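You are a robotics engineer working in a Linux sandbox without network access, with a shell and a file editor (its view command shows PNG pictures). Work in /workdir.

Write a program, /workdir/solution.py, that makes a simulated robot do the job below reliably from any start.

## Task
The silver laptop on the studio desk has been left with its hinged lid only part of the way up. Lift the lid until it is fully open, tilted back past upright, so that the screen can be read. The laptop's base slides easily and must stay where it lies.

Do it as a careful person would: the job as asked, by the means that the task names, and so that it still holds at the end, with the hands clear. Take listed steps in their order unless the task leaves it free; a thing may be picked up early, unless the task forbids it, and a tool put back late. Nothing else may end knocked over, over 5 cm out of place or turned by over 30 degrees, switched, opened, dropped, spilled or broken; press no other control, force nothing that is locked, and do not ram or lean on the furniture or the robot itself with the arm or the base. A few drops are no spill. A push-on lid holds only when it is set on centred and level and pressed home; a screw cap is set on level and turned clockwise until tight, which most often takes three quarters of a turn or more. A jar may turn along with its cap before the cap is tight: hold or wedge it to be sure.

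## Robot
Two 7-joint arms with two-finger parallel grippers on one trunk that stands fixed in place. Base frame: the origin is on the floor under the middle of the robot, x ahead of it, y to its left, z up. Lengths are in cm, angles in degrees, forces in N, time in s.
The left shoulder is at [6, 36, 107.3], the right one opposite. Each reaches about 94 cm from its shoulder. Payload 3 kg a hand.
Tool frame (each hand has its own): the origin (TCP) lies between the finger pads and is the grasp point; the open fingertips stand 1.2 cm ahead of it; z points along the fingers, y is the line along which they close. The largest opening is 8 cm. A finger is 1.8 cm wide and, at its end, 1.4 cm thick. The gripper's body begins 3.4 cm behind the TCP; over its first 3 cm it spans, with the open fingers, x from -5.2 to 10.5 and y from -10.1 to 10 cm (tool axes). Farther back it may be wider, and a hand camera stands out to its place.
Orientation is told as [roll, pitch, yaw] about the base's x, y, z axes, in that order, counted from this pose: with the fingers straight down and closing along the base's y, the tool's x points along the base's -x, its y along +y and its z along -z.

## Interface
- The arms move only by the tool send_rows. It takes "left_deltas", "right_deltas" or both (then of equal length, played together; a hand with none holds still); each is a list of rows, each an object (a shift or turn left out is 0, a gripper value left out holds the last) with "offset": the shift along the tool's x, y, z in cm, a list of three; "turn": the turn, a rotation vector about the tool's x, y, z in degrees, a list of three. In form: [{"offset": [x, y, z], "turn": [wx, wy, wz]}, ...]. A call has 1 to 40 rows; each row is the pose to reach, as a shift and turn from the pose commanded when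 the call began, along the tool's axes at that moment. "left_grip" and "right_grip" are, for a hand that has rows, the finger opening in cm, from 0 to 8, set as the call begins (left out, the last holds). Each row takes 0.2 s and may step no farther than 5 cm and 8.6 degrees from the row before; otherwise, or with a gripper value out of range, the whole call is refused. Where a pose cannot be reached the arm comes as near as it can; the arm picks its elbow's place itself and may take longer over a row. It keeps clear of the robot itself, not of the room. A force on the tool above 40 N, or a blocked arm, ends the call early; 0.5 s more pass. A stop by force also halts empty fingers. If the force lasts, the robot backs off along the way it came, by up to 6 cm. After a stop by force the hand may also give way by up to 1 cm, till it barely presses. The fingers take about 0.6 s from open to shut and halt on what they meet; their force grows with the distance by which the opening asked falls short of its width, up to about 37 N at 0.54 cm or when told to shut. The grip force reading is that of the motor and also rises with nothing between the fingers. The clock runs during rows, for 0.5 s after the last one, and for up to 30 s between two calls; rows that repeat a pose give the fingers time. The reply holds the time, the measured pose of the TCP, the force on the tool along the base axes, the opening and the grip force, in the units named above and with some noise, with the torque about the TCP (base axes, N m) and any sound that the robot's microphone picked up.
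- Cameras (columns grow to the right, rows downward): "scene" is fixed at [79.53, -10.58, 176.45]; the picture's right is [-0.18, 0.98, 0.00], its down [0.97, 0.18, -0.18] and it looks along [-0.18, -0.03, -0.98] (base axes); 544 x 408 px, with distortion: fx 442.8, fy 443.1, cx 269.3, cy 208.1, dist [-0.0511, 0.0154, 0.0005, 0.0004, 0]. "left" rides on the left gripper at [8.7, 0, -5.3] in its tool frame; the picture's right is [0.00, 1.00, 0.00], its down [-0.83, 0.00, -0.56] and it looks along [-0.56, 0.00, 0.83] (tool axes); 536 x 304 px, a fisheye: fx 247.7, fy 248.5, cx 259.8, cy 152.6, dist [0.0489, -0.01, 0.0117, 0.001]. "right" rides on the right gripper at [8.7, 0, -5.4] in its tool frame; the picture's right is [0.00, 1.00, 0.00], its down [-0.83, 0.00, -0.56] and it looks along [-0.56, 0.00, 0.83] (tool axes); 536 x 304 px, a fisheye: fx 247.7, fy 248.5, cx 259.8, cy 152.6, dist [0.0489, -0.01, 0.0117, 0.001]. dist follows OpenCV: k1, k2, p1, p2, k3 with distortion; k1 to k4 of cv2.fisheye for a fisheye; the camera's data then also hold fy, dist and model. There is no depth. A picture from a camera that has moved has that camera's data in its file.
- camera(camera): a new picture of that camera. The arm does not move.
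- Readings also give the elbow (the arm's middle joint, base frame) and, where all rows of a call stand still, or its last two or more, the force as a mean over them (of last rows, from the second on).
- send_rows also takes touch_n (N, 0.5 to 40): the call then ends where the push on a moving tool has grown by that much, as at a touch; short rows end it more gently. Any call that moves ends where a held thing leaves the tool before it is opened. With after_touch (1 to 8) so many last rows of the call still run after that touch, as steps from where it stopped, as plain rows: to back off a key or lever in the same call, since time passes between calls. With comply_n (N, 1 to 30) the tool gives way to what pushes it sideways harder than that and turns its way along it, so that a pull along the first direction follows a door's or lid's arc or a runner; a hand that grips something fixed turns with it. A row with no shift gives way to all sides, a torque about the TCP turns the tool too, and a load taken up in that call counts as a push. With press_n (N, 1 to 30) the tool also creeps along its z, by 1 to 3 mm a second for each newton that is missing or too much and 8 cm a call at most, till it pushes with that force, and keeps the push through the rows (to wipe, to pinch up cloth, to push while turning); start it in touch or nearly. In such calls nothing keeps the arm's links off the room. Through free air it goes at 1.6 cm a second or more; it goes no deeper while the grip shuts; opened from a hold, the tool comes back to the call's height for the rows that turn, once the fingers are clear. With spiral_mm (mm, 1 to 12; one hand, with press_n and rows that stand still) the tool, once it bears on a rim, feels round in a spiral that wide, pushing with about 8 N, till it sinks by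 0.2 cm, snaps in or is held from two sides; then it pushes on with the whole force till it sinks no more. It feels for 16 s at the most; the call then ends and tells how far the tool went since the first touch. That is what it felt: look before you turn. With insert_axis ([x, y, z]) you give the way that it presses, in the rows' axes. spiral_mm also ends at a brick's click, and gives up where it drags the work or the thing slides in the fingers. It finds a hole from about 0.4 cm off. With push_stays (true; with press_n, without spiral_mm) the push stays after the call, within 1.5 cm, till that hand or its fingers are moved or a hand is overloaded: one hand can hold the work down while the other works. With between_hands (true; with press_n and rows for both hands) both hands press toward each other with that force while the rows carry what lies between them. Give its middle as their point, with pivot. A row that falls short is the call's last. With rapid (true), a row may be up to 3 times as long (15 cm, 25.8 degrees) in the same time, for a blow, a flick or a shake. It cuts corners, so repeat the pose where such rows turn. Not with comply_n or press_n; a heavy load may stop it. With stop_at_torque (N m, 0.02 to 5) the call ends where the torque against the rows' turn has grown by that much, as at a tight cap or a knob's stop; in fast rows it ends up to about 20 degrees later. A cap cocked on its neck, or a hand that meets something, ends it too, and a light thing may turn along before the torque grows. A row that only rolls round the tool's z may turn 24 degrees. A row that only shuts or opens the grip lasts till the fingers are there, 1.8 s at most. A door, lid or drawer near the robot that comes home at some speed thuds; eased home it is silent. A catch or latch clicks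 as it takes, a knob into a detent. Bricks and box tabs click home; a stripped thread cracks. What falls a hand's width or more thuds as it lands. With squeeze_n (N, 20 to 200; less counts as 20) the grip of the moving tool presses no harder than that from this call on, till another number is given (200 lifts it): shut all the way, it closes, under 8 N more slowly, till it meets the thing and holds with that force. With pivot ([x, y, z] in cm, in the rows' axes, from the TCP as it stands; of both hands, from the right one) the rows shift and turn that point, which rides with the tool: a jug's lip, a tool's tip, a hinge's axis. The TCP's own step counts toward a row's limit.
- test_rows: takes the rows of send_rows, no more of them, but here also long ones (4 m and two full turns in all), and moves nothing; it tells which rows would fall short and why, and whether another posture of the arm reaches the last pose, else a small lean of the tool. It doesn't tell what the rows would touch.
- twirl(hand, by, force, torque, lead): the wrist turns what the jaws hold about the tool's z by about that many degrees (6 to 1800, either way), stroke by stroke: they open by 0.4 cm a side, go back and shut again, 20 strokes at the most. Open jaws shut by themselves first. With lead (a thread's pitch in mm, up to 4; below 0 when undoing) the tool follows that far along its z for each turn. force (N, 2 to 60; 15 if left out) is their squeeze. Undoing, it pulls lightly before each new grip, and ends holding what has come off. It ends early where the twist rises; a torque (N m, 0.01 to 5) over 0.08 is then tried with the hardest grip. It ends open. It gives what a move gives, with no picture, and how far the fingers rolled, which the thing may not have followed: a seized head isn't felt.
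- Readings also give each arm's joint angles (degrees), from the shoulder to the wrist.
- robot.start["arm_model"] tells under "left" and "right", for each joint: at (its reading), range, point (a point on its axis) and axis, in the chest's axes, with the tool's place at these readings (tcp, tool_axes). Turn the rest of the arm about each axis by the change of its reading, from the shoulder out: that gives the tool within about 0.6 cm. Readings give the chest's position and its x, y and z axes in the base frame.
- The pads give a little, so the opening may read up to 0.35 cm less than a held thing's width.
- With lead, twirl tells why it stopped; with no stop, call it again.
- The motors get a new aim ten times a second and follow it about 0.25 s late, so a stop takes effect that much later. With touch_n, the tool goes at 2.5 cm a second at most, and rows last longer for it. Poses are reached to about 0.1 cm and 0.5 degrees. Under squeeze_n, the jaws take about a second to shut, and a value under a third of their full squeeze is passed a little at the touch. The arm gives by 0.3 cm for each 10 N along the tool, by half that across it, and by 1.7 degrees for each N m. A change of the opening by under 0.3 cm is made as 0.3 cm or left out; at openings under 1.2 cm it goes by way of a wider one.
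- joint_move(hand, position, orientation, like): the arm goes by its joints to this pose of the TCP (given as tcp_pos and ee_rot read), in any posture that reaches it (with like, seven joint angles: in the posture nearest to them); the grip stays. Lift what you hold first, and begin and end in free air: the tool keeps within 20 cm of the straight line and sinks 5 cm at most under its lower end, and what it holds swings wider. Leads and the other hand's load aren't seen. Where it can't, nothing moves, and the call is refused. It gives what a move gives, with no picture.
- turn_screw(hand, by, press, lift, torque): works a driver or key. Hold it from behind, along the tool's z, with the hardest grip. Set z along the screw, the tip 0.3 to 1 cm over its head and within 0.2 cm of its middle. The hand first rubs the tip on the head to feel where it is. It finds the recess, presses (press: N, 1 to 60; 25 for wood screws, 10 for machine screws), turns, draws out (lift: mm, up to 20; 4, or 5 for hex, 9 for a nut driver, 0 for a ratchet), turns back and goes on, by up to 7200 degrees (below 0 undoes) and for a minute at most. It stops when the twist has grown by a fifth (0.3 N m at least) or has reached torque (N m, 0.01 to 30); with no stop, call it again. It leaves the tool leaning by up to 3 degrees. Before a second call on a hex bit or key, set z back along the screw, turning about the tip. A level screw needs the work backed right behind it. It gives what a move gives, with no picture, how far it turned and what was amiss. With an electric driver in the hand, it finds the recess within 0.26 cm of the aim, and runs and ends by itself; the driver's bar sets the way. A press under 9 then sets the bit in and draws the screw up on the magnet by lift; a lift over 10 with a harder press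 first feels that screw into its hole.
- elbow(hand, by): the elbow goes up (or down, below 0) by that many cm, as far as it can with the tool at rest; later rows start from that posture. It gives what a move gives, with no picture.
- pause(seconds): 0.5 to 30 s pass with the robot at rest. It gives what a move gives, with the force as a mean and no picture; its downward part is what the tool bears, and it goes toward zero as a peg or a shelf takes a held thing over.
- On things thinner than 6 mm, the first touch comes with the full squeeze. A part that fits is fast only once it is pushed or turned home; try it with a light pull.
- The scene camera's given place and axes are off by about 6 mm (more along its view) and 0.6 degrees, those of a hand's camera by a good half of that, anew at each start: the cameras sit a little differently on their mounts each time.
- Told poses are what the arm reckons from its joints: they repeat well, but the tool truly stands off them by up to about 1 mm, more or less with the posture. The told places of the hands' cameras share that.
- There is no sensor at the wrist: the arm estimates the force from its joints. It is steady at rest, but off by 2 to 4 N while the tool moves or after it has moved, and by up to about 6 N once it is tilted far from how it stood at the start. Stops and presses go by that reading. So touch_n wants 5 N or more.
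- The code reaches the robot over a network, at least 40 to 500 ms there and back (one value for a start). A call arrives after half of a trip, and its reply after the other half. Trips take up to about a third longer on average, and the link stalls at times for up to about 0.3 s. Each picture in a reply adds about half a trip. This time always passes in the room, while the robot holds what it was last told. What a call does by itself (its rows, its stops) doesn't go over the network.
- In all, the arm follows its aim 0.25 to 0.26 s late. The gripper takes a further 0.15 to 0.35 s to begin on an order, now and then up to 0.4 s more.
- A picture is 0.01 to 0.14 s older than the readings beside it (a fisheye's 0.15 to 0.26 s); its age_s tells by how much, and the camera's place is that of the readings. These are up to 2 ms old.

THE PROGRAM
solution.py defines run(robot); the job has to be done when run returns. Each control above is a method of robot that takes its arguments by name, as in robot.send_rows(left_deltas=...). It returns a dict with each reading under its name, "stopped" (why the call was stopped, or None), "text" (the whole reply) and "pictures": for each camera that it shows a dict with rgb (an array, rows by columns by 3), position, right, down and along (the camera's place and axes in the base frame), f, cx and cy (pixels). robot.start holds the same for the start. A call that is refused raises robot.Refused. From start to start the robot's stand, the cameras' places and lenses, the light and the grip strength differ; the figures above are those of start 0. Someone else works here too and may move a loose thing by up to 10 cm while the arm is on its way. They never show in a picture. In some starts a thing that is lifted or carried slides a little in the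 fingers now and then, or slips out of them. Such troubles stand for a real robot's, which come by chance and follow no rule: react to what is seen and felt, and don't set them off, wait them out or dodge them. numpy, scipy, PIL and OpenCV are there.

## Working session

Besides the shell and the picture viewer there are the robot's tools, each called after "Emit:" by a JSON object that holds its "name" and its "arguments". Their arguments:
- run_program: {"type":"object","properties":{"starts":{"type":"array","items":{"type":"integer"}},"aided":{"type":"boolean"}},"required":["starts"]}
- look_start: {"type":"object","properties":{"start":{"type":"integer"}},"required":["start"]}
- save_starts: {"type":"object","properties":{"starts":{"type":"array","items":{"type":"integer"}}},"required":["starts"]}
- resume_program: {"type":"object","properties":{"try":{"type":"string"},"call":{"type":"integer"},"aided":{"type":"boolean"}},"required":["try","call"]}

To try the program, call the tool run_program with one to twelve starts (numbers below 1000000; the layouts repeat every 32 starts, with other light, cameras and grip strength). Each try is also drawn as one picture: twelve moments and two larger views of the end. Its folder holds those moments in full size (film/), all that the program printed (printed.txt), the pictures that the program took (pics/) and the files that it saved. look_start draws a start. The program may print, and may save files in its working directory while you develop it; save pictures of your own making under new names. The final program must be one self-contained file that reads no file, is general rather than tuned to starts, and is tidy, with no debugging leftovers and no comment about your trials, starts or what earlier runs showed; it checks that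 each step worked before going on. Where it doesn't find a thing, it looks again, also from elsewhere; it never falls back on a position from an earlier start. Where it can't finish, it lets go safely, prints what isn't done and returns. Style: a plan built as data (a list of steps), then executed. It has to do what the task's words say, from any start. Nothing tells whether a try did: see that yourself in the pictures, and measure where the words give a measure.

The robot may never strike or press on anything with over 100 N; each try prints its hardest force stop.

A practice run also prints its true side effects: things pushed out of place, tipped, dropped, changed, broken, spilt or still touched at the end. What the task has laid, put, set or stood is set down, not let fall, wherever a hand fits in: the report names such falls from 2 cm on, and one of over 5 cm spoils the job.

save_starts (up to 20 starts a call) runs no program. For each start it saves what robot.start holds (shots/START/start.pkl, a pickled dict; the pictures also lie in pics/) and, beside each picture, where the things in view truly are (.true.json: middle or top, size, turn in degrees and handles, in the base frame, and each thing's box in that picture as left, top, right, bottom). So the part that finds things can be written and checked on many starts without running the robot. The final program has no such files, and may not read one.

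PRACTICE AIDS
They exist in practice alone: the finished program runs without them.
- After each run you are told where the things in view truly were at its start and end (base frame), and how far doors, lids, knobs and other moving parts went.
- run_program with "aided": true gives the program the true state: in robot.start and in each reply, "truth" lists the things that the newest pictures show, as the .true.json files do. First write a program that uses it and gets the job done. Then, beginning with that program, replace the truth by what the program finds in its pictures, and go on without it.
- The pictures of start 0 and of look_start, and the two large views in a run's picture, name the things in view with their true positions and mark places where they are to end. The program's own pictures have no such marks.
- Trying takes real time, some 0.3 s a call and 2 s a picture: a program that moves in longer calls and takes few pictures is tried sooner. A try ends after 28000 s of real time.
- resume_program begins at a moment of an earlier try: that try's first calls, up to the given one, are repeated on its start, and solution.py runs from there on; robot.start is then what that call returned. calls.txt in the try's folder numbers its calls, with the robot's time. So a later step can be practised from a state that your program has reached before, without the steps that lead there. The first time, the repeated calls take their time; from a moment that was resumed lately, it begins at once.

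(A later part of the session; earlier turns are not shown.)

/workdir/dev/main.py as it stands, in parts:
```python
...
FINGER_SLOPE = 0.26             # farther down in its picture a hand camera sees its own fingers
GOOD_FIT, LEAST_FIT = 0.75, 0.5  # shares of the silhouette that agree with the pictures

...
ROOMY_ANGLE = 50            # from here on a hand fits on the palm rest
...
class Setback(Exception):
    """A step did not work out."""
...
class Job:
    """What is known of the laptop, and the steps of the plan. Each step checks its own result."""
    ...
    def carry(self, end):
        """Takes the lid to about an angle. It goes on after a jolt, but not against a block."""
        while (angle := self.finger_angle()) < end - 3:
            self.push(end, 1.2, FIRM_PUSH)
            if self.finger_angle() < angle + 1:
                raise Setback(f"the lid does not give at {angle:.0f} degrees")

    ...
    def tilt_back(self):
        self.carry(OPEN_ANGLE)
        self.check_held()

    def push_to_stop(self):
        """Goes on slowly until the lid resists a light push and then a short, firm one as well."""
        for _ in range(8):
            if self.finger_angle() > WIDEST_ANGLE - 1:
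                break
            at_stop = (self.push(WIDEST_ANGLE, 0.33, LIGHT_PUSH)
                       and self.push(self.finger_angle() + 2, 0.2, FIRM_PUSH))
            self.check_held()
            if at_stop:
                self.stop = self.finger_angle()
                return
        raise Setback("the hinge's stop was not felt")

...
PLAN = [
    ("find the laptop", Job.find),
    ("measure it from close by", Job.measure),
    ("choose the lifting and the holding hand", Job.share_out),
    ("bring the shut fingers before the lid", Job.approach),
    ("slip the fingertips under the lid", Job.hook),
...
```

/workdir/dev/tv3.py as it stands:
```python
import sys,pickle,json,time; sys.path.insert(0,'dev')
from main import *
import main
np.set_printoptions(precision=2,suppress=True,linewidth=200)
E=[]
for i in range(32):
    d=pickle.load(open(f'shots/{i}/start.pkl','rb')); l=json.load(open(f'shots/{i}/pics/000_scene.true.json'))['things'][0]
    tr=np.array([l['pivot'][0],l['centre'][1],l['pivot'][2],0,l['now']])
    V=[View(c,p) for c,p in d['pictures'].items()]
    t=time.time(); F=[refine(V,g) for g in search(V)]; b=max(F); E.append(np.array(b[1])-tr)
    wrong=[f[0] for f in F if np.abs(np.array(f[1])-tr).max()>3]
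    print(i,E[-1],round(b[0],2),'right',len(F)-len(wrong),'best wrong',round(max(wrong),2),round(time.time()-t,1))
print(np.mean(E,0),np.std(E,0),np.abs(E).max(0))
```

Emit:
{"name": "run_program", "arguments": {"starts": [9,10,11,12,13,14,15,16]}}

```text
start 9: the program ran to its end; ended at 68 s after 30 calls; force stops 0; side effects: none; picture: runs/016_start9/film.png
truly, at the start (base frame, cm): laptop lid middle [73.9, -2.0, 83.3], turned to 34.0 degrees (shut 0.0, open 110.0)
truly, at the end (base frame, cm): laptop lid middle [86.1, -2.3, 87.2], turned to 110.0 degrees (shut 0.0, open 110.0); computer mouse middle [75.5, 30.5, 77.3], turned -125.0 degrees; laptop middle [72.0, -2.0, 76.5], turned -91.0 degrees
truly, parts that move: laptop lid turns from 0 (shut) to 110 (open) degrees: 34 at the start, 34 to 110 on the way, 110 at the end; equaliser air knob turns from 0 (shut) to 270 (open) degrees: 135 at the start, 135 to 135 on the way, 135 at the end; equaliser bite knob turns from 0 (shut) to 270 (open) degrees: 135 at the start, 135 to 135 on the way, 135 at the end; equaliser body knob turns from 0 (shut) to 270 (open) degrees: 135 at the start, 135 to 135 on the way, 135 at the end; equaliser bass knob turns from 0 (shut) to 270 (open) degrees: 135 at the start, 135 to 135 on the way, 135 at the end; compressor makeup knob turns from 0 (shut) to 270 (open) degrees: 0 at the start, 0 to 0 on the way, 0 at the end; compressor attack dial turns from 0 (shut) to 180 (open) degrees: 0 at the start, 0 to 0 on the way, 0 at the end; compressor ratio dial turns from 0 (shut) to 180 (open) degrees: 0 at the start, 0 to 0 on the way, 0 at the end
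The lid is open to its stop, at 110 degrees.
The base stayed in place (measured shift 0.3 cm, turn 0.9 degrees).

start 10: the program ran to its end; ended at 59 s after 30 calls; force stops 0; side effects: none; picture: runs/016_start10/film.png
truly, at the start (base frame, cm): laptop lid middle [78.9, 3.0, 83.3], turned to 34.0 degrees (shut 0.0, open 110.0)
truly, at the end (base frame, cm): laptop lid middle [91.1, 2.7, 87.2], turned to 110.0 degrees (shut 0.0, open 110.0); computer mouse middle [80.5, 35.5, 77.3], turned -125.0 degrees; laptop middle [77.0, 3.0, 76.5], turned -91.0 degrees
truly, parts that move: laptop lid turns from 0 (shut) to 110 (open) degrees: 34 at the start, 34 to 110 on the way, 110 at the end; equaliser air knob turns from 0 (shut) to 270 (open) degrees: 135 at the start, 135 to 135 on the way, 135 at the end; equaliser bite knob turns from 0 (shut) to 270 (open) degrees: 135 at the start, 135 to 135 on the way, 135 at the end; equaliser body knob turns from 0 (shut) to 270 (open) degrees: 135 at the start, 135 to 135 on the way, 135 at the end; equaliser bass knob turns from 0 (shut) to 270 (open) degrees: 135 at the start, 135 to 135 on the way, 135 at the end; compressor makeup knob turns from 0 (shut) to 270 (open) degrees: 0 at the start, 0 to 0 on the way, 0 at the end; compressor attack dial turns from 0 (shut) to 180 (open) degrees: 0 at the start, 0 to 0 on the way, 0 at the end; compressor ratio dial turns from 0 (shut) to 180 (open) degrees: 0 at the start, 0 to 0 on the way, 0 at the end
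The lid is open to its stop, at 110 degrees.
The base stayed in place (measured shift 0.3 cm, turn 0.9 degrees).

start 11: the program ran to its end; ended at 61 s after 30 calls; force stops 0; side effects: none; picture: runs/016_start11/film.png
truly, at the start (base frame, cm): laptop lid middle [78.9, -2.0, 83.3], turned to 34.0 degrees (shut 0.0, open 110.0); computer mouse middle [80.5, 30.5, 77.3], turned -125.0 degrees
truly, at the end (base frame, cm): laptop lid middle [91.1, -2.3, 87.2], turned to 110.0 degrees (shut 0.0, open 110.0); computer mouse middle [80.5, 30.5, 77.3], turned -125.0 degrees; laptop middle [77.0, -2.0, 76.5], turned -91.0 degrees
truly, parts that move: laptop lid turns from 0 (shut) to 110 (open) degrees: 34 at the start, 34 to 110 on the way, 110 at the end; equaliser air knob turns from 0 (shut) to 270 (open) degrees: 135 at the start, 135 to 135 on the way, 135 at the end; equaliser bite knob turns from 0 (shut) to 270 (open) degrees: 135 at the start, 135 to 135 on the way, 135 at the end; equaliser body knob turns from 0 (shut) to 270 (open) degrees: 135 at the start, 135 to 135 on the way, 135 at the end; equaliser bass knob turns from 0 (shut) to 270 (open) degrees: 135 at the start, 135 to 135 on the way, 135 at the end; compressor makeup knob turns from 0 (shut) to 270 (open) degrees: 0 at the start, 0 to 0 on the way, 0 at the end; compressor attack dial turns from 0 (shut) to 180 (open) degrees: 0 at the start, 0 to 0 on the way, 0 at the end; compressor ratio dial turns from 0 (shut) to 180 (open) degrees: 0 at the start, 0 to 0 on the way, 0 at the end
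The lid is open to its stop, at 110 degrees.
The base stayed in place (measured shift 0.3 cm, turn 0.9 degrees).

start 12: the program ran to its end; ended at 63 s after 30 calls; force stops 0; side effects: none; picture: runs/016_start12/film.png
truly, at the start (base frame, cm): laptop lid middle [73.9, -2.0, 83.3], turned to 34.0 degrees (shut 0.0, open 110.0); computer mouse middle [75.5, 30.5, 77.3], turned -125.0 degrees; laptop middle [72.2, -2.0, 76.6], turned -90.0 degrees; transport bounce button middle [93.9, 18.0, 78.1], slid to -0.0 (shut 0.0, open 0.3); transport click button middle [94.9, 20.4, 78.1], slid to -0.0 (shut 0.0, open 0.3); keyboard number pad plus key middle [78.5, 44.2, 77.0], slid to -0.0 (shut 0.0, open 0.2); transport mark button middle [95.9, 22.8, 78.1], slid to -0.0 (shut 0.0, open 0.3); keyboard number pad 3 key middle [80.8, 44.2, 77.0], slid to -0.0 (shut 0.0, open 0.2)
truly, at the end (base frame, cm): laptop lid middle [86.1, -2.2, 87.2], turned to 110.0 degrees (shut 0.0, open 110.0); computer mouse middle [75.5, 30.5, 77.3], turned -125.0 degrees; laptop middle [72.0, -2.0, 76.5], turned -91.0 degrees
truly, parts that move: laptop lid turns from 0 (shut) to 110 (open) degrees: 34 at the start, 34 to 110 on the way, 110 at the end; transport bounce button slides from 0 (shut) to 3 (open) mm: -0 at the start, -0 to -0 on the way, -0 at the end; transport click button slides from 0 (shut) to 3 (open) mm: -0 at the start, -0 to -0 on the way, -0 at the end; keyboard number pad plus key slides from 0 (shut) to 2 (open) mm: -0 at the start, -0 to -0 on the way, -0 at the end; transport mark button slides from 0 (shut) to 3 (open) mm: -0 at the start, -0 to -0 on the way, -0 at the end; keyboard number pad 3 key slides from 0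 (shut) to 2 (open) mm: -0 at the start, -0 to -0 on the way, -0 at the end; equaliser air knob turns from 0 (shut) to 270 (open) degrees: 135 at the start, 135 to 135 on the way, 135 at the end; equaliser bite knob turns from 0 (shut) to 270 (open) degrees: 135 at the start, 135 to 135 on the way, 135 at the end
The lid is open to its stop, at 110 degrees.
The base stayed in place (measured shift 0.3 cm, turn 1.0 degrees).

start 13: the program ran to its end; ended at 60 s after 30 calls; force stops 0; side effects: none; picture: runs/016_start13/film.png
truly, at the start (base frame, cm): laptop lid middle [78.9, 3.0, 83.3], turned to 34.0 degrees (shut 0.0, open 110.0)
truly, at the end (base frame, cm): laptop lid middle [91.1, 2.8, 87.2], turned to 110.0 degrees (shut 0.0, open 110.0); computer mouse middle [80.5, 35.5, 77.3], turned -125.0 degrees; laptop middle [77.0, 3.0, 76.5], turned -91.0 degrees
truly, parts that move: laptop lid turns from 0 (shut) to 110 (open) degrees: 34 at the start, 34 to 110 on the way, 110 at the end; equaliser air knob turns from 0 (shut) to 270 (open) degrees: 135 at the start, 135 to 135 on the way, 135 at the end; equaliser bite knob turns from 0 (shut) to 270 (open) degrees: 135 at the start, 135 to 135 on the way, 135 at the end; equaliser body knob turns from 0 (shut) to 270 (open) degrees: 135 at the start, 135 to 135 on the way, 135 at the end; equaliser bass knob turns from 0 (shut) to 270 (open) degrees: 135 at the start, 135 to 135 on the way, 135 at the end; compressor makeup knob turns from 0 (shut) to 270 (open) degrees: 0 at the start, 0 to 0 on the way, 0 at the end; compressor attack dial turns from 0 (shut) to 180 (open) degrees: 0 at the start, 0 to 0 on the way, 0 at the end; compressor ratio dial turns from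 0 (shut) to 180 (open) degrees: 0 at the start, 0 to 0 on the way, 0 at the end
The lid is open to its stop, at 110 degrees.
The base stayed in place (measured shift 0.2 cm, turn 0.9 degrees).

start 14: the program ran to its end; ended at 65 s after 30 calls; force stops 0; side effects: none; picture: runs/016_start14/film.png
truly, at the start (base frame, cm): laptop lid middle [78.9, -2.0, 83.3], turned to 34.0 degrees (shut 0.0, open 110.0)
truly, at the end (base frame, cm): laptop lid middle [91.1, -2.3, 87.2], turned to 110.0 degrees (shut 0.0, open 110.0); computer mouse middle [80.5, 30.5, 77.3], turned -125.0 degrees; laptop middle [77.0, -2.0, 76.5], turned -91.0 degrees
truly, parts that move: laptop lid turns from 0 (shut) to 110 (open) degrees: 34 at the start, 34 to 110 on the way, 110 at the end; equaliser air knob turns from 0 (shut) to 270 (open) degrees: 135 at the start, 135 to 135 on the way, 135 at the end; equaliser bite knob turns from 0 (shut) to 270 (open) degrees: 135 at the start, 135 to 135 on the way, 135 at the end; equaliser body knob turns from 0 (shut) to 270 (open) degrees: 135 at the start, 135 to 135 on the way, 135 at the end; equaliser bass knob turns from 0 (shut) to 270 (open) degrees: 135 at the start, 135 to 135 on the way, 135 at the end; compressor makeup knob turns from 0 (shut) to 270 (open) degrees: 0 at the start, 0 to 0 on the way, 0 at the end; compressor attack dial turns from 0 (shut) to 180 (open) degrees: 0 at the start, 0 to 0 on the way, 0 at the end; compressor ratio dial turns from 0 (shut) to 180 (open) degrees: 0 at the start, 0 to 0 on the way, 0 at the end
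The lid is open to its stop, at 110 degrees.
The base stayed in place (measured shift 0.3 cm, turn 1.0 degrees).

start 15: the program ran to its end; ended at 64 s after 30 calls; force stops 0; side effects: none; picture: runs/016_start15/film.png
truly, at the start (base frame, cm): laptop lid middle [78.9, 3.0, 83.3], turned to 34.0 degrees (shut 0.0, open 110.0)
truly, at the end (base frame, cm): laptop lid middle [91.1, 2.8, 87.2], turned to 110.0 degrees (shut 0.0, open 110.0); computer mouse middle [80.5, 35.5, 77.3], turned -125.0 degrees; laptop middle [77.0, 3.0, 76.5], turned -91.0 degrees
truly, parts that move: laptop lid turns from 0 (shut) to 110 (open) degrees: 34 at the start, 34 to 110 on the way, 110 at the end; equaliser air knob turns from 0 (shut) to 270 (open) degrees: 135 at the start, 135 to 135 on the way, 135 at the end; equaliser bite knob turns from 0 (shut) to 270 (open) degrees: 135 at the start, 135 to 135 on the way, 135 at the end; equaliser body knob turns from 0 (shut) to 270 (open) degrees: 135 at the start, 135 to 135 on the way, 135 at the end; equaliser bass knob turns from 0 (shut) to 270 (open) degrees: 135 at the start, 135 to 135 on the way, 135 at the end; compressor makeup knob turns from 0 (shut) to 270 (open) degrees: 0 at the start, 0 to 0 on the way, 0 at the end; compressor attack dial turns from 0 (shut) to 180 (open) degrees: 0 at the start, 0 to 0 on the way, 0 at the end; compressor ratio dial turns from 0 (shut) to 180 (open) degrees: 0 at the start, 0 to 0 on the way, 0 at the end
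The lid is open to its stop, at 109 degrees.
The base stayed in place (measured shift 0.2 cm, turn 0.9 degrees).

start 16: the program ran to its end; ended at 66 s after 30 calls; force stops 0; side effects: none; picture: runs/016_start16/film.png
truly, at the start (base frame, cm): laptop lid middle [78.9, -2.0, 83.3], turned to 34.0 degrees (shut 0.0, open 110.0)
truly, at the end (base frame, cm): laptop lid middle [91.1, -2.2, 87.2], turned to 110.0 degrees (shut 0.0, open 110.0); computer mouse middle [80.5, 30.5, 77.3], turned -125.0 degrees; laptop middle [77.0, -2.0, 76.5], turned -91.0 degrees
truly, parts that move: laptop lid turns from 0 (shut) to 110 (open) degrees: 34 at the start, 34 to 110 on the way, 110 at the end; equaliser air knob turns from 0 (shut) to 270 (open) degrees: 135 at the start, 135 to 135 on the way, 135 at the end; equaliser bite knob turns from 0 (shut) to 270 (open) degrees: 135 at the start, 135 to 135 on the way, 135 at the end; equaliser body knob turns from 0 (shut) to 270 (open) degrees: 135 at the start, 135 to 135 on the way, 135 at the end; equaliser bass knob turns from 0 (shut) to 270 (open) degrees: 135 at the start, 135 to 135 on the way, 135 at the end; compressor makeup knob turns from 0 (shut) to 270 (open) degrees: 0 at the start, 0 to 0 on the way, 0 at the end; compressor attack dial turns from 0 (shut) to 180 (open) degrees: 0 at the start, 0 to 0 on the way, 0 at the end; compressor ratio dial turns from 0 (shut) to 180 (open) degrees: 0 at the start, 0 to 0 on the way, 0 at the end
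The lid is open to its stop, at 110 degrees.
The base stayed in place (measured shift 0.2 cm, turn 0.8 degrees).
```

```bash
cd /workdir; for f in runs/016_*/trace.txt; do echo $f $(grep fit $f | sed 's/.*best \([0-9.]*\).*/\1/') $(grep -o ' [lr] [0-9]* \[.*stopped in row [0-9]*' $f | sed 's/ \([lr] [0-9]*\) .*row /\1:/'); done; grep -h ' r J\| r 5 ' runs/016_*/trace.txt | sed 's/F.*q/q/' | awk 'NR%3!=2' | cut -c1-90; OMP_NUM_THREADS=1 python3 dev/tv3.py | tail -34
```

```text
runs/016_start10/trace.txt 1.00 0.96 0.98 0.89 0.99 l 26:17 r 40:29 r 10:8
runs/016_start11/trace.txt 0.96 0.94 0.96 0.88 1.00 l 25:16 r 40:27 r 10:8
runs/016_start12/trace.txt 1.00 0.96 0.98 0.89 1.00 l 25:14 r 40:29 r 10:9
runs/016_start13/trace.txt 0.96 0.95 0.98 0.89 0.99 l 25:13 r 40:30 r 10:8
runs/016_start14/trace.txt 0.96 0.95 0.98 0.89 0.99 l 26:16 r 40:28 r 10:9
runs/016_start15/trace.txt 0.97 0.96 0.99 0.92 1.00 l 26:16 r 40:27 r 10:9
runs/016_start16/trace.txt 0.97 0.97 0.98 0.88 0.99 l 25:16 r 40:28 r 10:9
runs/016_start9/trace.txt 0.98 0.94 0.99 0.92 0.99 l 25:13 r 40:32 r 10:10
    8.7 r J [59.35, -9.59, 86.74] q [36, 24, -4, 135, 25, -12, -13]     
   58.3 r J [59.06, -19.06, 111.43] q [22, -10, -5, 132, 1, 36, -5]     
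    9.9 r J [59.41, -14.36, 86.76] q [23, 22, 2, 140, 13, -14, -9]     
   60.5 r J [59.06, -23.89, 111.36] q [21, -13, -8, 134, 3, 36, -12]     
   10.4 r J [54.25, -14.4, 86.46] q [22, 18, 8, 148, 23, -19, -14]     
   62.1 r J [53.82, -23.96, 111.09] q [18, -22, -4, 143, 3, 36, -10]     
    9.4 r J [58.92, -9.63, 86.07] q [36, 25, -4, 136, 24, -13, -12]     
   59.1 r J [58.55, -19.16, 110.7] q [23, -11, -5, 133, 1, 34, -5]     
   10.9 r J [59.3, -14.23, 86.57] q [24, 22, 3, 139, 19, -14, -13]     
   64.1 r J [58.83, -23.74, 111.18] q [21, -13, -9, 134, 3, 35, -11]     
   10.3 r J [59.35, -8.97, 86.55] q [38, 25, -5, 134, 28, -12, -15]     
   63.4 r J [59.03, -18.57, 111.06] q [19, -10, -1, 132, 2, 35, -6]     
   11.0 r J [59.25, -14.62, 86.47] q [22, 22, 3, 140, 15, -15, -11]     
   65.0 r J [58.97, -24.18, 111.06] q [20, -13, -8, 134, 3, 36, -12]     
   11.3 r J [54.1, -14.04, 86.39] q [23, 18, 8, 147, 25, -19, -16]     
   67.0 r J [53.71, -23.65, 110.84] q [18, -21, -4, 143, 3, 35, -10]     
0 [ 0.1  -0.06 -0.42 -0.11 -0.25] 0.97 right 6 best wrong 0.73 3.8
1 [ 0.13  0.22 -0.49 -0.29 -0.09] 0.95 right 4 best wrong 0.59 3.7
2 [ 0.38 -0.15 -0.21  0.05 -0.17] 0.93 right 6 best wrong 0.62 3.8
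3 [-0.08  0.05 -0.73  0.06  0.01] 0.96 right 4 best wrong 0.66 3.7
4 [-0.24  0.09  0.18  0.42 -0.15] 0.97 right 6 best wrong 0.47 3.6
5 [-0.06  0.21 -0.16  0.12 -0.28] 0.98 right 8 best wrong 0.16 3.7
6 [ 0.04 -0.24 -0.56 -0.26 -0.4 ] 0.98 right 6 best wrong 0.44 3.8
7 [ 0.02  0.07 -0.41 -0.02 -0.05] 0.98 right 7 best wrong 0.31 3.6
8 [-0.09 -0.31 -0.5  -0.12 -0.02] 1.0 right 6 best wrong 0.65 3.6
9 [-0.03  0.12 -0.56 -0.31  0.06] 0.98 right 6 best wrong 0.44 3.6
10 [ 0.36 -0.24 -0.11 -0.27 -0.46] 1.0 right 7 best wrong 0.23 3.7
11 [ 0.42  0.01 -0.22  0.06 -0.31] 0.97 right 5 best wrong 0.64 3.7
12 [-0.05 -0.09 -0.3  -0.5  -0.11] 1.0 right 6 best wrong 0.58 3.5
13 [-0.2  -0.25 -0.72  0.01 -0.26] 0.97 right 7 best wrong 0.43 3.4
14 [ 0.12  0.28 -0.33 -0.23 -0.07] 0.96 right 5 best wrong 0.6 3.5
15 [ 0.28  0.34 -0.43 -0.22 -0.06] 0.97 right 6 best wrong 0.43 3.4
16 [ 0.12 -0.33 -0.38 -0.11 -0.25] 0.97 right 5 best wrong 0.58 3.4
17 [ 0.22 -0.35 -0.73 -0.03 -0.09] 0.95 right 6 best wrong 0.3 3.5
18 [-0.22  0.17 -0.33 -0.02  0.03] 0.96 right 5 best wrong 0.34 3.4
19 [-0.02  0.41 -0.36 -0.12 -0.2 ] 0.98 right 8 best wrong 0.44 3.3
20 [-0.26  0.28  0.02  0.11 -0.17] 1.0 right 6 best wrong 0.44 3.4
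21 [-0.12 -0.07 -0.01  0.14 -0.23] 0.96 right 8 best wrong 0.51 3.2
22 [-0.02 -0.13 -0.66 -0.15  0.21] 1.0 right 7 best wrong 0.8 3.3
23 [ 0.12  0.   -0.47 -0.53  0.04] 1.0 right 4 best wrong 0.41 3.4
24 [ 0.01  0.11 -0.47 -0.47  0.08] 0.96 right 8 best wrong 0.36 3.5
25 [ 0.28 -0.17  0.03 -0.13 -0.04] 0.98 right 6 best wrong 0.54 3.6
26 [-0.34  0.57 -0.11 -0.12  0.01] 0.96 right 5 best wrong 0.7 3.8
27 [ 0.29  0.16 -0.39 -0.08 -0.16] 0.98 right 7 best wrong 0.68 3.9
28 [ 0.06 -0.2   0.02 -0.36 -0.  ] 1.0 right 5 best wrong 0.6 3.6
29 [ 0.25  0.19 -0.91 -0.24 -0.16] 0.99 right 5 best wrong 0.57 3.4
30 [ 0.18 -0.01 -0.33 -0.38 -0.02] 0.96 right 9 best wrong 0.39 3.4
31 [ 0.25  0.52 -0.55  0.32 -0.12] 0.94 right 6 best wrong 0.3 3.5
[ 0.06  0.04 -0.36 -0.12 -0.11] [0.2  0.24 0.25 0.22 0.14] [0.42 0.57 0.91 0.53 0.46]
```

View /workdir/runs/016_start15/film.png

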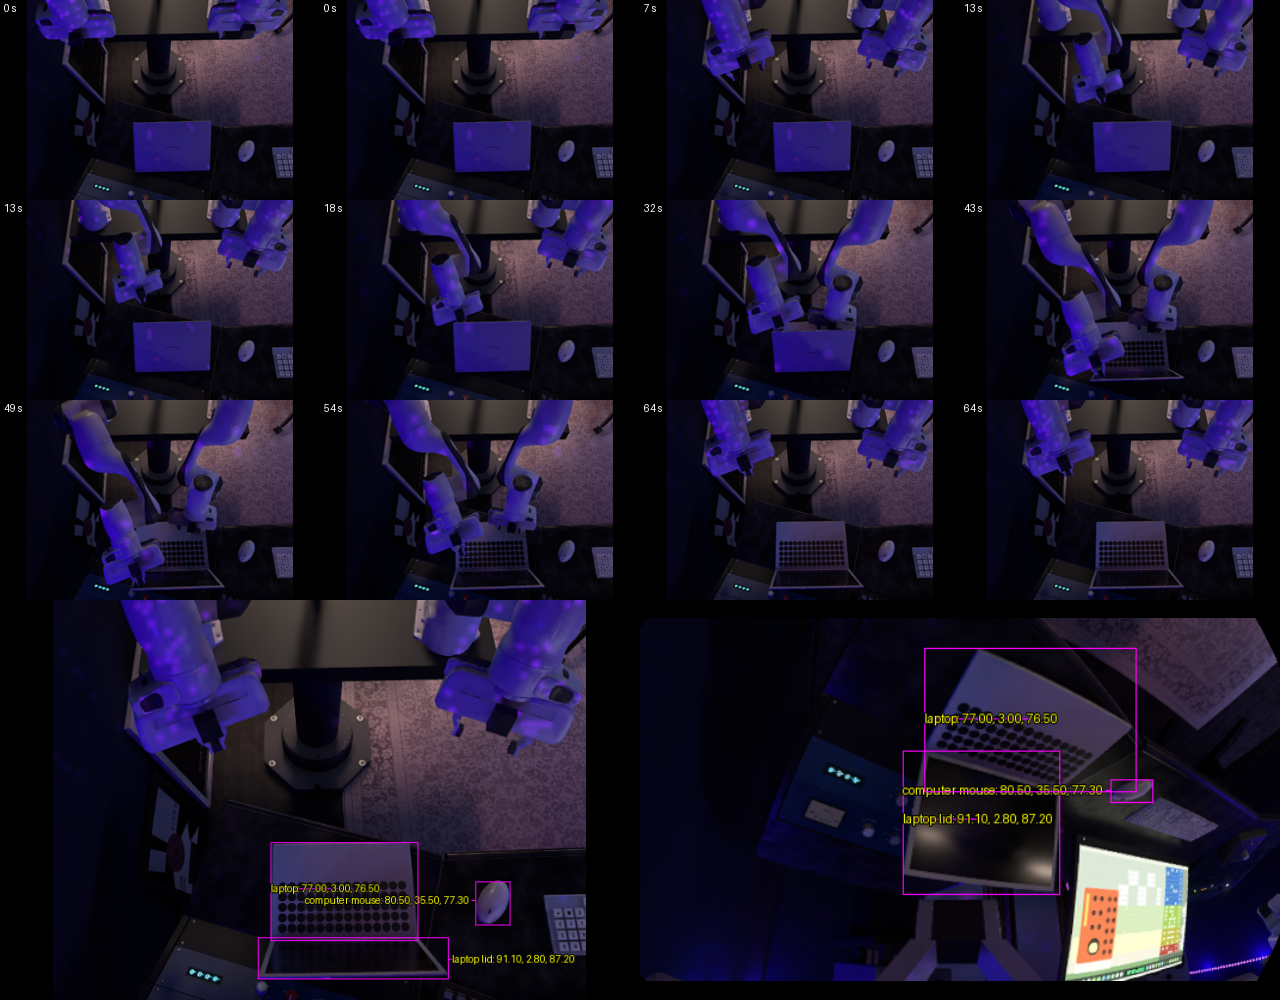

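```bash
cd /workdir; sed -i 's/self.finger_angle() + 2, 0.2, FIRM_PUSH/self.finger_angle() + 3, 0.2, FIRM_PUSH/; s/GOOD_FIT, LEAST_FIT = 0.75, 0.5 /GOOD_FIT, LEAST_FIT = 0.8, 0.6 /' dev/main.py
cat > dev/x2.py <<'EOF'

# fault injection, chosen by start
_loc2 = locate; _N = [0]; _CASE = {}
def locate(p, e=None):
    _N[0] += 1; c = _CASE['c']
    if c == 'blind' and _N[0] <= 2: return None
    r = _loc2(p, e)
    if c == 'moved' and _N[0] <= 2: r = r._replace(y=r.y + 7, x=r.x - 2)
    if c == 'miss' and _N[0] <= 3: r = r._replace(x=r.x - 5)
    if c == 'late' and _N[0] == 5: r = r._replace(angle=95)
    return r
_run2 = run
def run(robot):
    global ROOMY_ANGLE
    x = robot.start['left_tcp_pos'][0]
    c = _CASE['c'] = {49.76: 'moved', 56.68: 'miss', 51.96: 'blind', 58.25: 'late', 61.13: 'mirror', 50.76: 'mid'}[x]
    print('case', c)
    if c == 'mirror':
        def _share(self): self.lifter, self.holder = "left", "right"
        PLAN[2] = (PLAN[2][0], _share)
    if c == 'mid':
        once = []
        def _tilt(self):
            if not once:
                once.append(1); self.carry(80); raise Setback('injected')
            Job.tilt_back(self)
        PLAN[7] = (PLAN[7][0], _tilt)
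    _run2(robot)
EOF
cat dev/main.py dev/hook.py dev/x2.py > solution.py; python3 -c "import solution"
```

```text
(no output)
```

Emit:
{"name": "run_program", "arguments": {"starts": [0,1,2,3,4,5], "aided": true}}

```text
start 0: the program ran to its end; ended at 94 s after 44 calls; force stops 0; side effects: none; picture: runs/017_start0/film.png
truly, at the start (base frame, cm): laptop lid middle [73.9, -2.0, 83.3], turned to 34.0 degrees (shut 0.0, open 110.0)
truly, at the end (base frame, cm): laptop lid middle [86.1, -2.2, 87.2], turned to 110.0 degrees (shut 0.0, open 110.0); computer mouse middle [75.5, 30.5, 77.3], turned -125.0 degrees; laptop middle [72.0, -1.9, 76.5], turned -91.0 degrees
truly, parts that move: laptop lid turns from 0 (shut) to 110 (open) degrees: 34 at the start, 34 to 110 on the way, 110 at the end; equaliser air knob turns from 0 (shut) to 270 (open) degrees: 135 at the start, 135 to 135 on the way, 135 at the end; equaliser bite knob turns from 0 (shut) to 270 (open) degrees: 135 at the start, 135 to 135 on the way, 135 at the end; equaliser body knob turns from 0 (shut) to 270 (open) degrees: 135 at the start, 135 to 135 on the way, 135 at the end; equaliser bass knob turns from 0 (shut) to 270 (open) degrees: 135 at the start, 135 to 135 on the way, 135 at the end; compressor makeup knob turns from 0 (shut) to 270 (open) degrees: 0 at the start, 0 to 0 on the way, 0 at the end; compressor attack dial turns from 0 (shut) to 180 (open) degrees: 0 at the start, 0 to 0 on the way, 0 at the end; compressor ratio dial turns from 0 (shut) to 180 (open) degrees: 0 at the start, 0 to 0 on the way, 0 at the end
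case moved
Could not bring the shut fingers before the lid: the laptop is no longer where it was measured.
The lid is open to its stop, at 110 degrees.
The base stayed in place (measured shift 0.2 cm, turn 0.9 degrees).

start 1: the program ran to its end; ended at 94 s after 48 calls; force stops 0; side effects: none; picture: runs/017_start1/film.png
truly, at the start (base frame, cm): laptop lid middle [78.9, 3.0, 83.3], turned to 34.0 degrees (shut 0.0, open 110.0)
truly, at the end (base frame, cm): laptop lid middle [91.1, 2.7, 87.2], turned to 110.0 degrees (shut 0.0, open 110.0); computer mouse middle [80.5, 35.5, 77.3], turned -125.0 degrees; laptop middle [77.0, 3.0, 76.5], turned -91.0 degrees
truly, parts that move: laptop lid turns from 0 (shut) to 110 (open) degrees: 34 at the start, 34 to 110 on the way, 110 at the end; equaliser air knob turns from 0 (shut) to 270 (open) degrees: 135 at the start, 135 to 135 on the way, 135 at the end; equaliser bite knob turns from 0 (shut) to 270 (open) degrees: 135 at the start, 135 to 135 on the way, 135 at the end; equaliser body knob turns from 0 (shut) to 270 (open) degrees: 135 at the start, 135 to 135 on the way, 135 at the end; equaliser bass knob turns from 0 (shut) to 270 (open) degrees: 135 at the start, 135 to 135 on the way, 135 at the end; compressor makeup knob turns from 0 (shut) to 270 (open) degrees: 0 at the start, 0 to 0 on the way, 0 at the end; compressor attack dial turns from 0 (shut) to 180 (open) degrees: 0 at the start, 0 to 0 on the way, 0 at the end; compressor ratio dial turns from 0 (shut) to 180 (open) degrees: 0 at the start, 0 to 0 on the way, 0 at the end
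case miss
Could not lift the lid clear of the palm rest: the base has shifted.
The lid is open to its stop, at 110 degrees.
Not done: keeping the base in place (measured shift 4.8 cm, turn 1.0 degrees).

start 2: the program ran to its end; ended at 63 s after 38 calls; force stops 0; side effects: none; picture: runs/017_start2/film.png
truly, at the start (base frame, cm): laptop lid middle [78.9, -2.0, 83.3], turned to 34.0 degrees (shut 0.0, open 110.0)
truly, at the end (base frame, cm): laptop lid middle [91.1, -2.2, 87.2], turned to 110.0 degrees (shut 0.0, open 110.0); computer mouse middle [80.5, 30.5, 77.3], turned -125.0 degrees; laptop middle [77.0, -2.0, 76.5], turned -91.0 degrees
truly, parts that move: laptop lid turns from 0 (shut) to 110 (open) degrees: 34 at the start, 34 to 110 on the way, 110 at the end; equaliser air knob turns from 0 (shut) to 270 (open) degrees: 135 at the start, 135 to 135 on the way, 135 at the end; equaliser bite knob turns from 0 (shut) to 270 (open) degrees: 135 at the start, 135 to 135 on the way, 135 at the end; equaliser body knob turns from 0 (shut) to 270 (open) degrees: 135 at the start, 135 to 135 on the way, 135 at the end; equaliser bass knob turns from 0 (shut) to 270 (open) degrees: 135 at the start, 135 to 135 on the way, 135 at the end; compressor makeup knob turns from 0 (shut) to 270 (open) degrees: 0 at the start, 0 to 0 on the way, 0 at the end; compressor attack dial turns from 0 (shut) to 180 (open) degrees: 0 at the start, 0 to 0 on the way, 0 at the end; compressor ratio dial turns from 0 (shut) to 180 (open) degrees: 0 at the start, 0 to 0 on the way, 0 at the end
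case blind
The lid is open to its stop, at 110 degrees.
The base stayed in place (measured shift 0.2 cm, turn 0.9 degrees).

start 3: the program ran to its end; ended at 110 s after 58 calls; force stops 0; side effects: none; picture: runs/017_start3/film.png
truly, at the start (base frame, cm): laptop lid middle [73.9, -2.0, 83.3], turned to 34.0 degrees (shut 0.0, open 110.0); computer mouse middle [75.5, 30.5, 77.3], turned -125.0 degrees; laptop middle [72.2, -2.0, 76.6], turned -90.0 degrees
truly, at the end (base frame, cm): laptop lid middle [86.1, -2.3, 87.2], turned to 110.0 degrees (shut 0.0, open 110.0); computer mouse middle [75.5, 30.5, 77.3], turned -125.0 degrees; laptop middle [72.0, -2.0, 76.5], turned -91.0 degrees
truly, parts that move: laptop lid turns from 0 (shut) to 110 (open) degrees: 34 at the start, 34 to 110 on the way, 110 at the end; equaliser air knob turns from 0 (shut) to 270 (open) degrees: 135 at the start, 135 to 135 on the way, 135 at the end; equaliser bite knob turns from 0 (shut) to 270 (open) degrees: 135 at the start, 135 to 135 on the way, 135 at the end; equaliser body knob turns from 0 (shut) to 270 (open) degrees: 135 at the start, 135 to 135 on the way, 135 at the end; equaliser bass knob turns from 0 (shut) to 270 (open) degrees: 135 at the start, 135 to 135 on the way, 135 at the end; compressor makeup knob turns from 0 (shut) to 270 (open) degrees: 0 at the start, 0 to 0 on the way, 0 at the end; compressor attack dial turns from 0 (shut) to 180 (open) degrees: 0 at the start, 0 to 0 on the way, 0 at the end; compressor ratio dial turns from 0 (shut) to 180 (open) degrees: 0 at the start, 0 to 0 on the way, 0 at the end
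case late
Could not see that the lid stays open: the lid stands at only 95 degrees.
The lid is open to its stop, at 110 degrees.
The base stayed in place (measured shift 0.3 cm, turn 1.0 degrees).

start 4: the program ran to its end; ended at 66 s after 31 calls; force stops 0; side effects: none; picture: runs/017_start4/film.png
truly, at the start (base frame, cm): laptop lid middle [78.9, 3.0, 83.3], turned to 34.0 degrees (shut 0.0, open 110.0); computer mouse middle [80.5, 35.5, 77.3], turned -125.0 degrees
truly, at the end (base frame, cm): laptop lid middle [91.5, 2.6, 87.2], turned to 110.0 degrees (shut 0.0, open 110.0); computer mouse middle [80.5, 35.5, 77.3], turned -125.0 degrees
truly, parts that move: laptop lid turns from 0 (shut) to 110 (open) degrees: 34 at the start, 34 to 110 on the way, 110 at the end; transport bounce button slides from 0 (shut) to 3 (open) mm: -0 at the start, -0 to -0 on the way, -0 at the end; keyboard number pad plus key slides from 0 (shut) to 2 (open) mm: -0 at the start, -0 to -0 on the way, -0 at the end; transport click button slides from 0 (shut) to 3 (open) mm: -0 at the start, -0 to -0 on the way, -0 at the end; keyboard number pad 3 key slides from 0 (shut) to 2 (open) mm: -0 at the start, -0 to -0 on the way, -0 at the end; equaliser bypass switch turns from 0 (shut) to 50 (open) degrees: -0 at the start, -0 to -0 on the way, -0 at the end; transport record button slides from 0 (shut) to 3 (open) mm: -0 at the start, -0 to -0 on the way, -0 at the end; equaliser bass knob turns from 0 (shut) to 270 (open) degrees: 135 at the start, 135 to 135 on the way, 135 at the end
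case mirror
The lid is open to its stop, at 110 degrees.
The base stayed in place (measured shift 0.3 cm, turn 2.7 degrees).

start 5: the program ran to its end; ended at 101 s after 54 calls; force stops 0; side effects: none; picture: runs/017_start5/film.png
truly, at the start (base frame, cm): laptop lid middle [78.9, -2.0, 83.3], turned to 34.0 degrees (shut 0.0, open 110.0)
truly, at the end (base frame, cm): laptop lid middle [91.1, -2.3, 87.2], turned to 110.0 degrees (shut 0.0, open 110.0); computer mouse middle [80.5, 30.5, 77.3], turned -125.0 degrees; laptop middle [77.0, -2.1, 76.5], turned -91.0 degrees
truly, parts that move: laptop lid turns from 0 (shut) to 110 (open) degrees: 34 at the start, 34 to 110 on the way, 110 at the end; equaliser air knob turns from 0 (shut) to 270 (open) degrees: 135 at the start, 135 to 135 on the way, 135 at the end; equaliser bite knob turns from 0 (shut) to 270 (open) degrees: 135 at the start, 135 to 135 on the way, 135 at the end; equaliser body knob turns from 0 (shut) to 270 (open) degrees: 135 at the start, 135 to 135 on the way, 135 at the end; equaliser bass knob turns from 0 (shut) to 270 (open) degrees: 135 at the start, 135 to 135 on the way, 135 at the end; compressor makeup knob turns from 0 (shut) to 270 (open) degrees: 0 at the start, 0 to 0 on the way, 0 at the end; compressor attack dial turns from 0 (shut) to 180 (open) degrees: 0 at the start, 0 to 0 on the way, 0 at the end; compressor ratio dial turns from 0 (shut) to 180 (open) degrees: 0 at the start, 0 to 0 on the way, 0 at the end
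case mid
Could not tilt the lid back past upright: injected.
The lid is open to its stop, at 110 degrees.
The base stayed in place (measured shift 0.4 cm, turn 1.0 degrees).
```

Emit:
{"name": "save_starts", "arguments": {"starts": [500,501,502,503,504,505,506,507,508,509,510,511,512,513,514,515,516,517,518,519]}}

```text
shots/500: start.pkl, pics/000_scene.true.json, pics/000_right.true.json, pics/000_left.true.json
shots/501: start.pkl, pics/000_scene.true.json, pics/000_right.true.json, pics/000_left.true.json
shots/502: start.pkl, pics/000_scene.true.json, pics/000_right.true.json, pics/000_left.true.json
shots/503: start.pkl, pics/000_scene.true.json, pics/000_right.true.json, pics/000_left.true.json
shots/504: start.pkl, pics/000_scene.true.json, pics/000_right.true.json, pics/000_left.true.json
shots/505: start.pkl, pics/000_scene.true.json, pics/000_right.true.json, pics/000_left.true.json
shots/506: start.pkl, pics/000_scene.true.json, pics/000_right.true.json, pics/000_left.true.json
shots/507: start.pkl, pics/000_scene.true.json, pics/000_right.true.json, pics/000_left.true.json
shots/508: start.pkl, pics/000_scene.true.json, pics/000_right.true.json, pics/000_left.true.json
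shots/509: start.pkl, pics/000_scene.true.json, pics/000_right.true.json, pics/000_left.true.json
shots/510: start.pkl, pics/000_scene.true.json, pics/000_right.true.json, pics/000_left.true.json
shots/511: start.pkl, pics/000_scene.true.json, pics/000_right.true.json, pics/000_left.true.json
shots/512: start.pkl, pics/000_scene.true.json, pics/000_right.true.json, pics/000_left.true.json
shots/513: start.pkl, pics/000_scene.true.json, pics/000_right.true.json, pics/000_left.true.json
shots/514: start.pkl, pics/000_scene.true.json, pics/000_right.true.json, pics/000_left.true.json
shots/515: start.pkl, pics/000_scene.true.json, pics/000_right.true.json, pics/000_left.true.json
shots/516: start.pkl, pics/000_scene.true.json, pics/000_right.true.json, pics/000_left.true.json
shots/517: start.pkl, pics/000_scene.true.json, pics/000_right.true.json, pics/000_left.true.json
shots/518: start.pkl, pics/000_scene.true.json, pics/000_right.true.json, pics/000_left.true.json
shots/519: start.pkl, pics/000_scene.true.json, pics/000_right.true.json, pics/000_left.true.json
```

```bash
cd /workdir; sed 's/range(32)/range(500,520)/' dev/tv3.py > dev/tv5.py; OMP_NUM_THREADS=1 python3 dev/tv5.py; for k in 0 2 3 4 5; do echo; grep -h fit runs/017_start$k/trace.txt | cut -c1-110; done; sed -n 1,22p runs/017_start0/trace.txt | grep -v fit | cut -c1-110
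```

```text
500 [ 0.23 -0.08 -0.13 -0.21 -0.08] 0.96 right 9 best wrong 0.51 3.8
501 [ 0.2  -0.01 -0.08  0.03 -0.1 ] 0.95 right 7 best wrong 0.52 3.8
502 [ 0.42 -0.4  -0.71 -0.29 -0.18] 0.98 right 9 best wrong 0.4 3.7
503 [ 0.34  0.26 -0.05  0.03 -0.02] 0.97 right 8 best wrong 0.63 3.9
504 [-0.11 -0.08 -0.48 -0.43 -0.01] 0.99 right 5 best wrong 0.56 3.9
505 [ 0.28 -0.12 -0.45  0.13 -0.32] 0.98 right 5 best wrong 0.3 3.9
506 [ 0.31  0.18 -0.13 -0.2  -0.33] 0.97 right 4 best wrong 0.63 4.0
507 [ 0.09 -0.06 -0.11  0.04 -0.23] 1.0 right 6 best wrong 0.66 4.0
508 [ 0.05  0.02 -0.29 -0.12  0.11] 0.96 right 8 best wrong 0.82 4.1
509 [-0.21  0.03 -0.28  0.18 -0.12] 0.95 right 7 best wrong 0.67 4.0
510 [-0.38 -0.27 -0.27  0.2   0.09] 0.98 right 4 best wrong 0.63 3.9
511 [-0.23  0.22 -0.    0.15 -0.14] 1.0 right 7 best wrong 0.63 3.8
512 [ 0.15 -0.33 -0.36  0.17 -0.06] 0.98 right 5 best wrong 0.61 4.0
513 [ 0.35  0.29 -0.43 -0.18 -0.23] 0.98 right 9 best wrong 0.49 4.0
514 [-0.22 -0.15 -0.11 -0.03  0.06] 0.99 right 5 best wrong 0.6 3.8
515 [ 0.06  0.06 -0.69 -0.21  0.08] 0.99 right 7 best wrong 0.28 4.0
516 [ 0.28 -0.24 -0.46  0.14  0.06] 1.0 right 8 best wrong 0.64 3.9
517 [ 0.43 -0.11 -0.48  0.04 -0.12] 0.98 right 5 best wrong 0.66 4.0
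518 [ 0.02 -0.15 -0.61  0.18 -0.28] 1.0 right 5 best wrong 0.71 3.9
519 [ 0.21  0.18 -0.76 -0.17 -0.02] 0.99 right 9 best wrong 0.41 3.9
[ 0.11 -0.04 -0.35 -0.03 -0.09] [0.23 0.19 0.23 0.18 0.13] [0.43 0.4  0.76 0.43 0.33]

  fit ['scene', 'right', 'left'] 16 first 0.00 best 0.98 [82.8, -2.05, 77.07, -0.14, 34.12]
  fit ['scene', 'right', 'left'] 17 first 0.56 best 0.98 [82.86, -2.01, 77.0, -0.14, 33.79]
  fit ['scene', 'right', 'left'] 17 first 0.52 best 0.98 [83.06, -2.03, 77.13, -0.22, 33.66]
  fit ['scene', 'right', 'left'] 16 first 0.97 best 0.98 [82.89, -2.01, 76.99, -0.16, 33.78]
  fit ['scene', 'right', 'left'] 1 first 0.93 best 0.93 [82.87, -1.86, 77.07, -0.2, 33.81]
  fit ['scene', 'right', 'left'] 1 first 0.98 best 0.98 [82.93, -2.0, 77.21, -0.18, 33.61]
  fit ['scene', 'left'] 1 first 0.85 best 0.85 [82.42, -2.17, 77.28, -0.34, 51.59]
  fit ['scene', 'right', 'left'] 1 first 0.99 best 0.99 [82.7, -1.97, 76.94, -1.13, 110.0]

  fit ['scene', 'right', 'left'] 16 first 0.00 best 0.98 [88.03, -2.28, 77.33, 0.01, 33.75]
  fit ['scene', 'right', 'left'] 1 first 0.93 best 0.93 [88.08, -2.13, 77.24, -0.07, 34.1]
  fit ['scene', 'right', 'left'] 1 first 0.98 best 0.98 [88.18, -2.14, 77.35, -0.02, 33.84]
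  fit ['scene', 'left'] 1 first 0.88 best 0.88 [87.96, -2.31, 77.2, -0.09, 52.93]
  fit ['scene', 'right', 'left'] 1 first 0.99 best 0.99 [87.89, -2.21, 77.12, -0.99, 109.67]

  fit ['scene', 'right', 'left'] 16 first 0.00 best 0.97 [82.61, -1.93, 76.81, 0.04, 34.02]
  fit ['scene', 'right', 'left'] 1 first 0.96 best 0.96 [82.79, -1.9, 76.71, -0.02, 33.97]
  fit ['scene', 'right', 'left'] 1 first 0.99 best 0.99 [82.95, -1.99, 76.92, 0.08, 33.76]
  fit ['scene', 'left'] 1 first 0.83 best 0.83 [82.92, -2.21, 76.61, -0.22, 51.31]
  fit ['scene', 'right', 'left'] 1 first 1.00 best 1.00 [82.6, -2.13, 76.56, -1.03, 109.55]
  fit ['scene', 'right', 'left'] 16 first 0.00 best 1.00 [82.6, -2.13, 76.57, -1.04, 109.75]
  fit ['scene', 'right', 'left'] 1 first 1.00 best 1.00 [82.6, -2.14, 76.53, -0.99, 109.61]
  fit ['scene', 'right', 'left'] 1 first 0.87 best 0.87 [82.46, -2.23, 76.74, -0.89, 109.38]
  fit ['scene', 'left'] 17 first 0.77 best 0.77 [82.68, -2.42, 76.49, -1.02, 109.25]
  fit ['scene', 'right', 'left'] 1 first 0.99 best 0.99 [82.61, -2.15, 76.52, -1.0, 109.6]

  fit ['scene', 'right', 'left'] 16 first 0.00 best 0.97 [87.47, 3.07, 77.69, 0.35, 33.82]
  fit ['scene', 'right', 'left'] 1 first 0.96 best 0.96 [87.32, 2.97, 77.55, 0.28, 33.91]
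  fit ['scene', 'right', 'left'] 1 first 0.93 best 0.93 [87.4, 3.1, 77.64, 0.21, 34.17]
  fit ['scene', 'right'] 1 first 0.84 best 0.84 [87.47, 3.0, 77.42, -0.4, 51.21]
  fit ['scene', 'right', 'left'] 1 first 1.00 best 1.00 [87.58, 2.76, 77.47, -2.43, 110.04]

  fit ['scene', 'right', 'left'] 16 first 0.00 best 0.99 [87.65, -1.78, 77.31, 0.14, 33.8]
  fit ['scene', 'right', 'left'] 1 first 0.95 best 0.95 [87.75, -1.76, 77.09, 0.09, 33.97]
  fit ['scene', 'right', 'left'] 1 first 0.98 best 0.98 [87.87, -1.86, 77.21, 0.15, 33.73]
  fit ['scene', 'left'] 1 first 0.89 best 0.89 [87.9, -1.78, 77.29, 0.24, 51.47]
  fit ['scene', 'right', 'left'] 16 first 0.00 best 0.94 [87.61, -1.99, 76.98, -0.86, 83.15]
  fit ['scene', 'right', 'left'] 1 first 0.94 best 0.94 [87.63, -2.02, 76.96, -0.85, 83.13]
  fit ['scene', 'right', 'left'] 1 first 0.89 best 0.89 [87.56, -2.15, 77.04, -0.78, 83.05]
  fit ['scene', 'left'] 1 first 0.92 best 0.92 [87.71, -1.96, 76.95, -0.54, 83.1]
  fit ['scene', 'right', 'left'] 1 first 0.99 best 0.99 [87.55, -2.08, 76.98, -0.91, 110.38]
    7.6 r 9 [51.69, -16.97, 111.06] F [1.5, -1.5, 0.9] q [13, -22, 10, 143, 5, 35, -3]  34.0 [82.7, -2.1, 77.5
    7.6 l 9 [51.81, 27.06, 111.07] F [2.1, 1.0, -1.1] q [16, -26, -6, 147, 3, 37, -14]  34.0 [82.7, -2.1, 77.5
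   15.2 r J [52.14, -7.39, 86.34] F [2.5, -0.6, 1.7] q [42, 21, 0, 142, 42, -17, -22]  34.0 [82.7, -2.1, 77.5]
   17.0 r 5 [52.06, -7.47, 86.3] F [2.9, -0.5, 0.4] q [41, 21, 1, 143, 41, -18, -21]  34.0 [82.7, -2.1, 77.5] 
   24.7 r 7 [42.13, -7.48, 86.37] F [1.8, -1.7, -0.4] q [47, 15, 7, 155, 48, -26, -16]  34.0 [82.7, -2.1, 77.5
   27.3 r J [51.84, -16.96, 111.05] F [1.8, -0.2, 0.9] q [24, -21, -1, 142, -2, 36, 2]  34.0 [82.7, -2.1, 77.5
   34.1 r 5 [53.81, -23.98, 110.95] F [1.1, -1.6, 0.4] q [22, -22, -8, 143, 1, 36, -8]  34.0 [82.7, -2.1, 77.5
   34.1 l 5 [53.92, 20.1, 110.98] F [1.7, 2.8, -0.9] q [18, -19, 0, 141, 3, 35, -6]  34.0 [82.7, -2.1, 77.5] [
   37.9 r J [54.11, -14.24, 86.33] F [2.0, -0.1, 1.2] q [29, 18, -1, 149, 10, -19, -3]  34.0 [82.7, -2.1, 77.5
   39.7 r 5 [54.12, -14.22, 86.46] F [1.6, -0.5, 0.1] q [31, 18, -3, 148, 12, -18, -4]  34.0 [82.7, -2.1, 77.5
   46.1 r 20 [63.96, -14.33, 86.2] F [2.0, -1.2, 0.0] q [20, 30, 1, 134, 2, -26, -2]  34.0 [82.7, -2.1, 77.5] 
   50.9 r 20 [69.07, -14.27, 92.29] F [-2.3, -0.7, -3.0] q [17, 28, 2, 128, 1, -22, -2]  51.8 [82.7, -2.0, 77.
   55.8 l 15 [64.85, 6.05, 80.05] F [0.4, 2.6, -0.9] q [26, 38, -1, 113, -26, 10, 40]  52.0 [82.7, -2.0, 77.5]
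   59.8 l 25 [64.94, 6.08, 78.47] F [0.2, 0.3, 0.5] q [26, 40, -1, 112, -27, 9, 40] stopped in row 15  52.0 [8
   62.5 l 9 [64.95, 6.05, 78.43] F [-5.5, 4.3, 20.1] q [26, 41, -2, 112, -27, 9, 41]  52.0 [82.7, -2.1, 77.5] 
```

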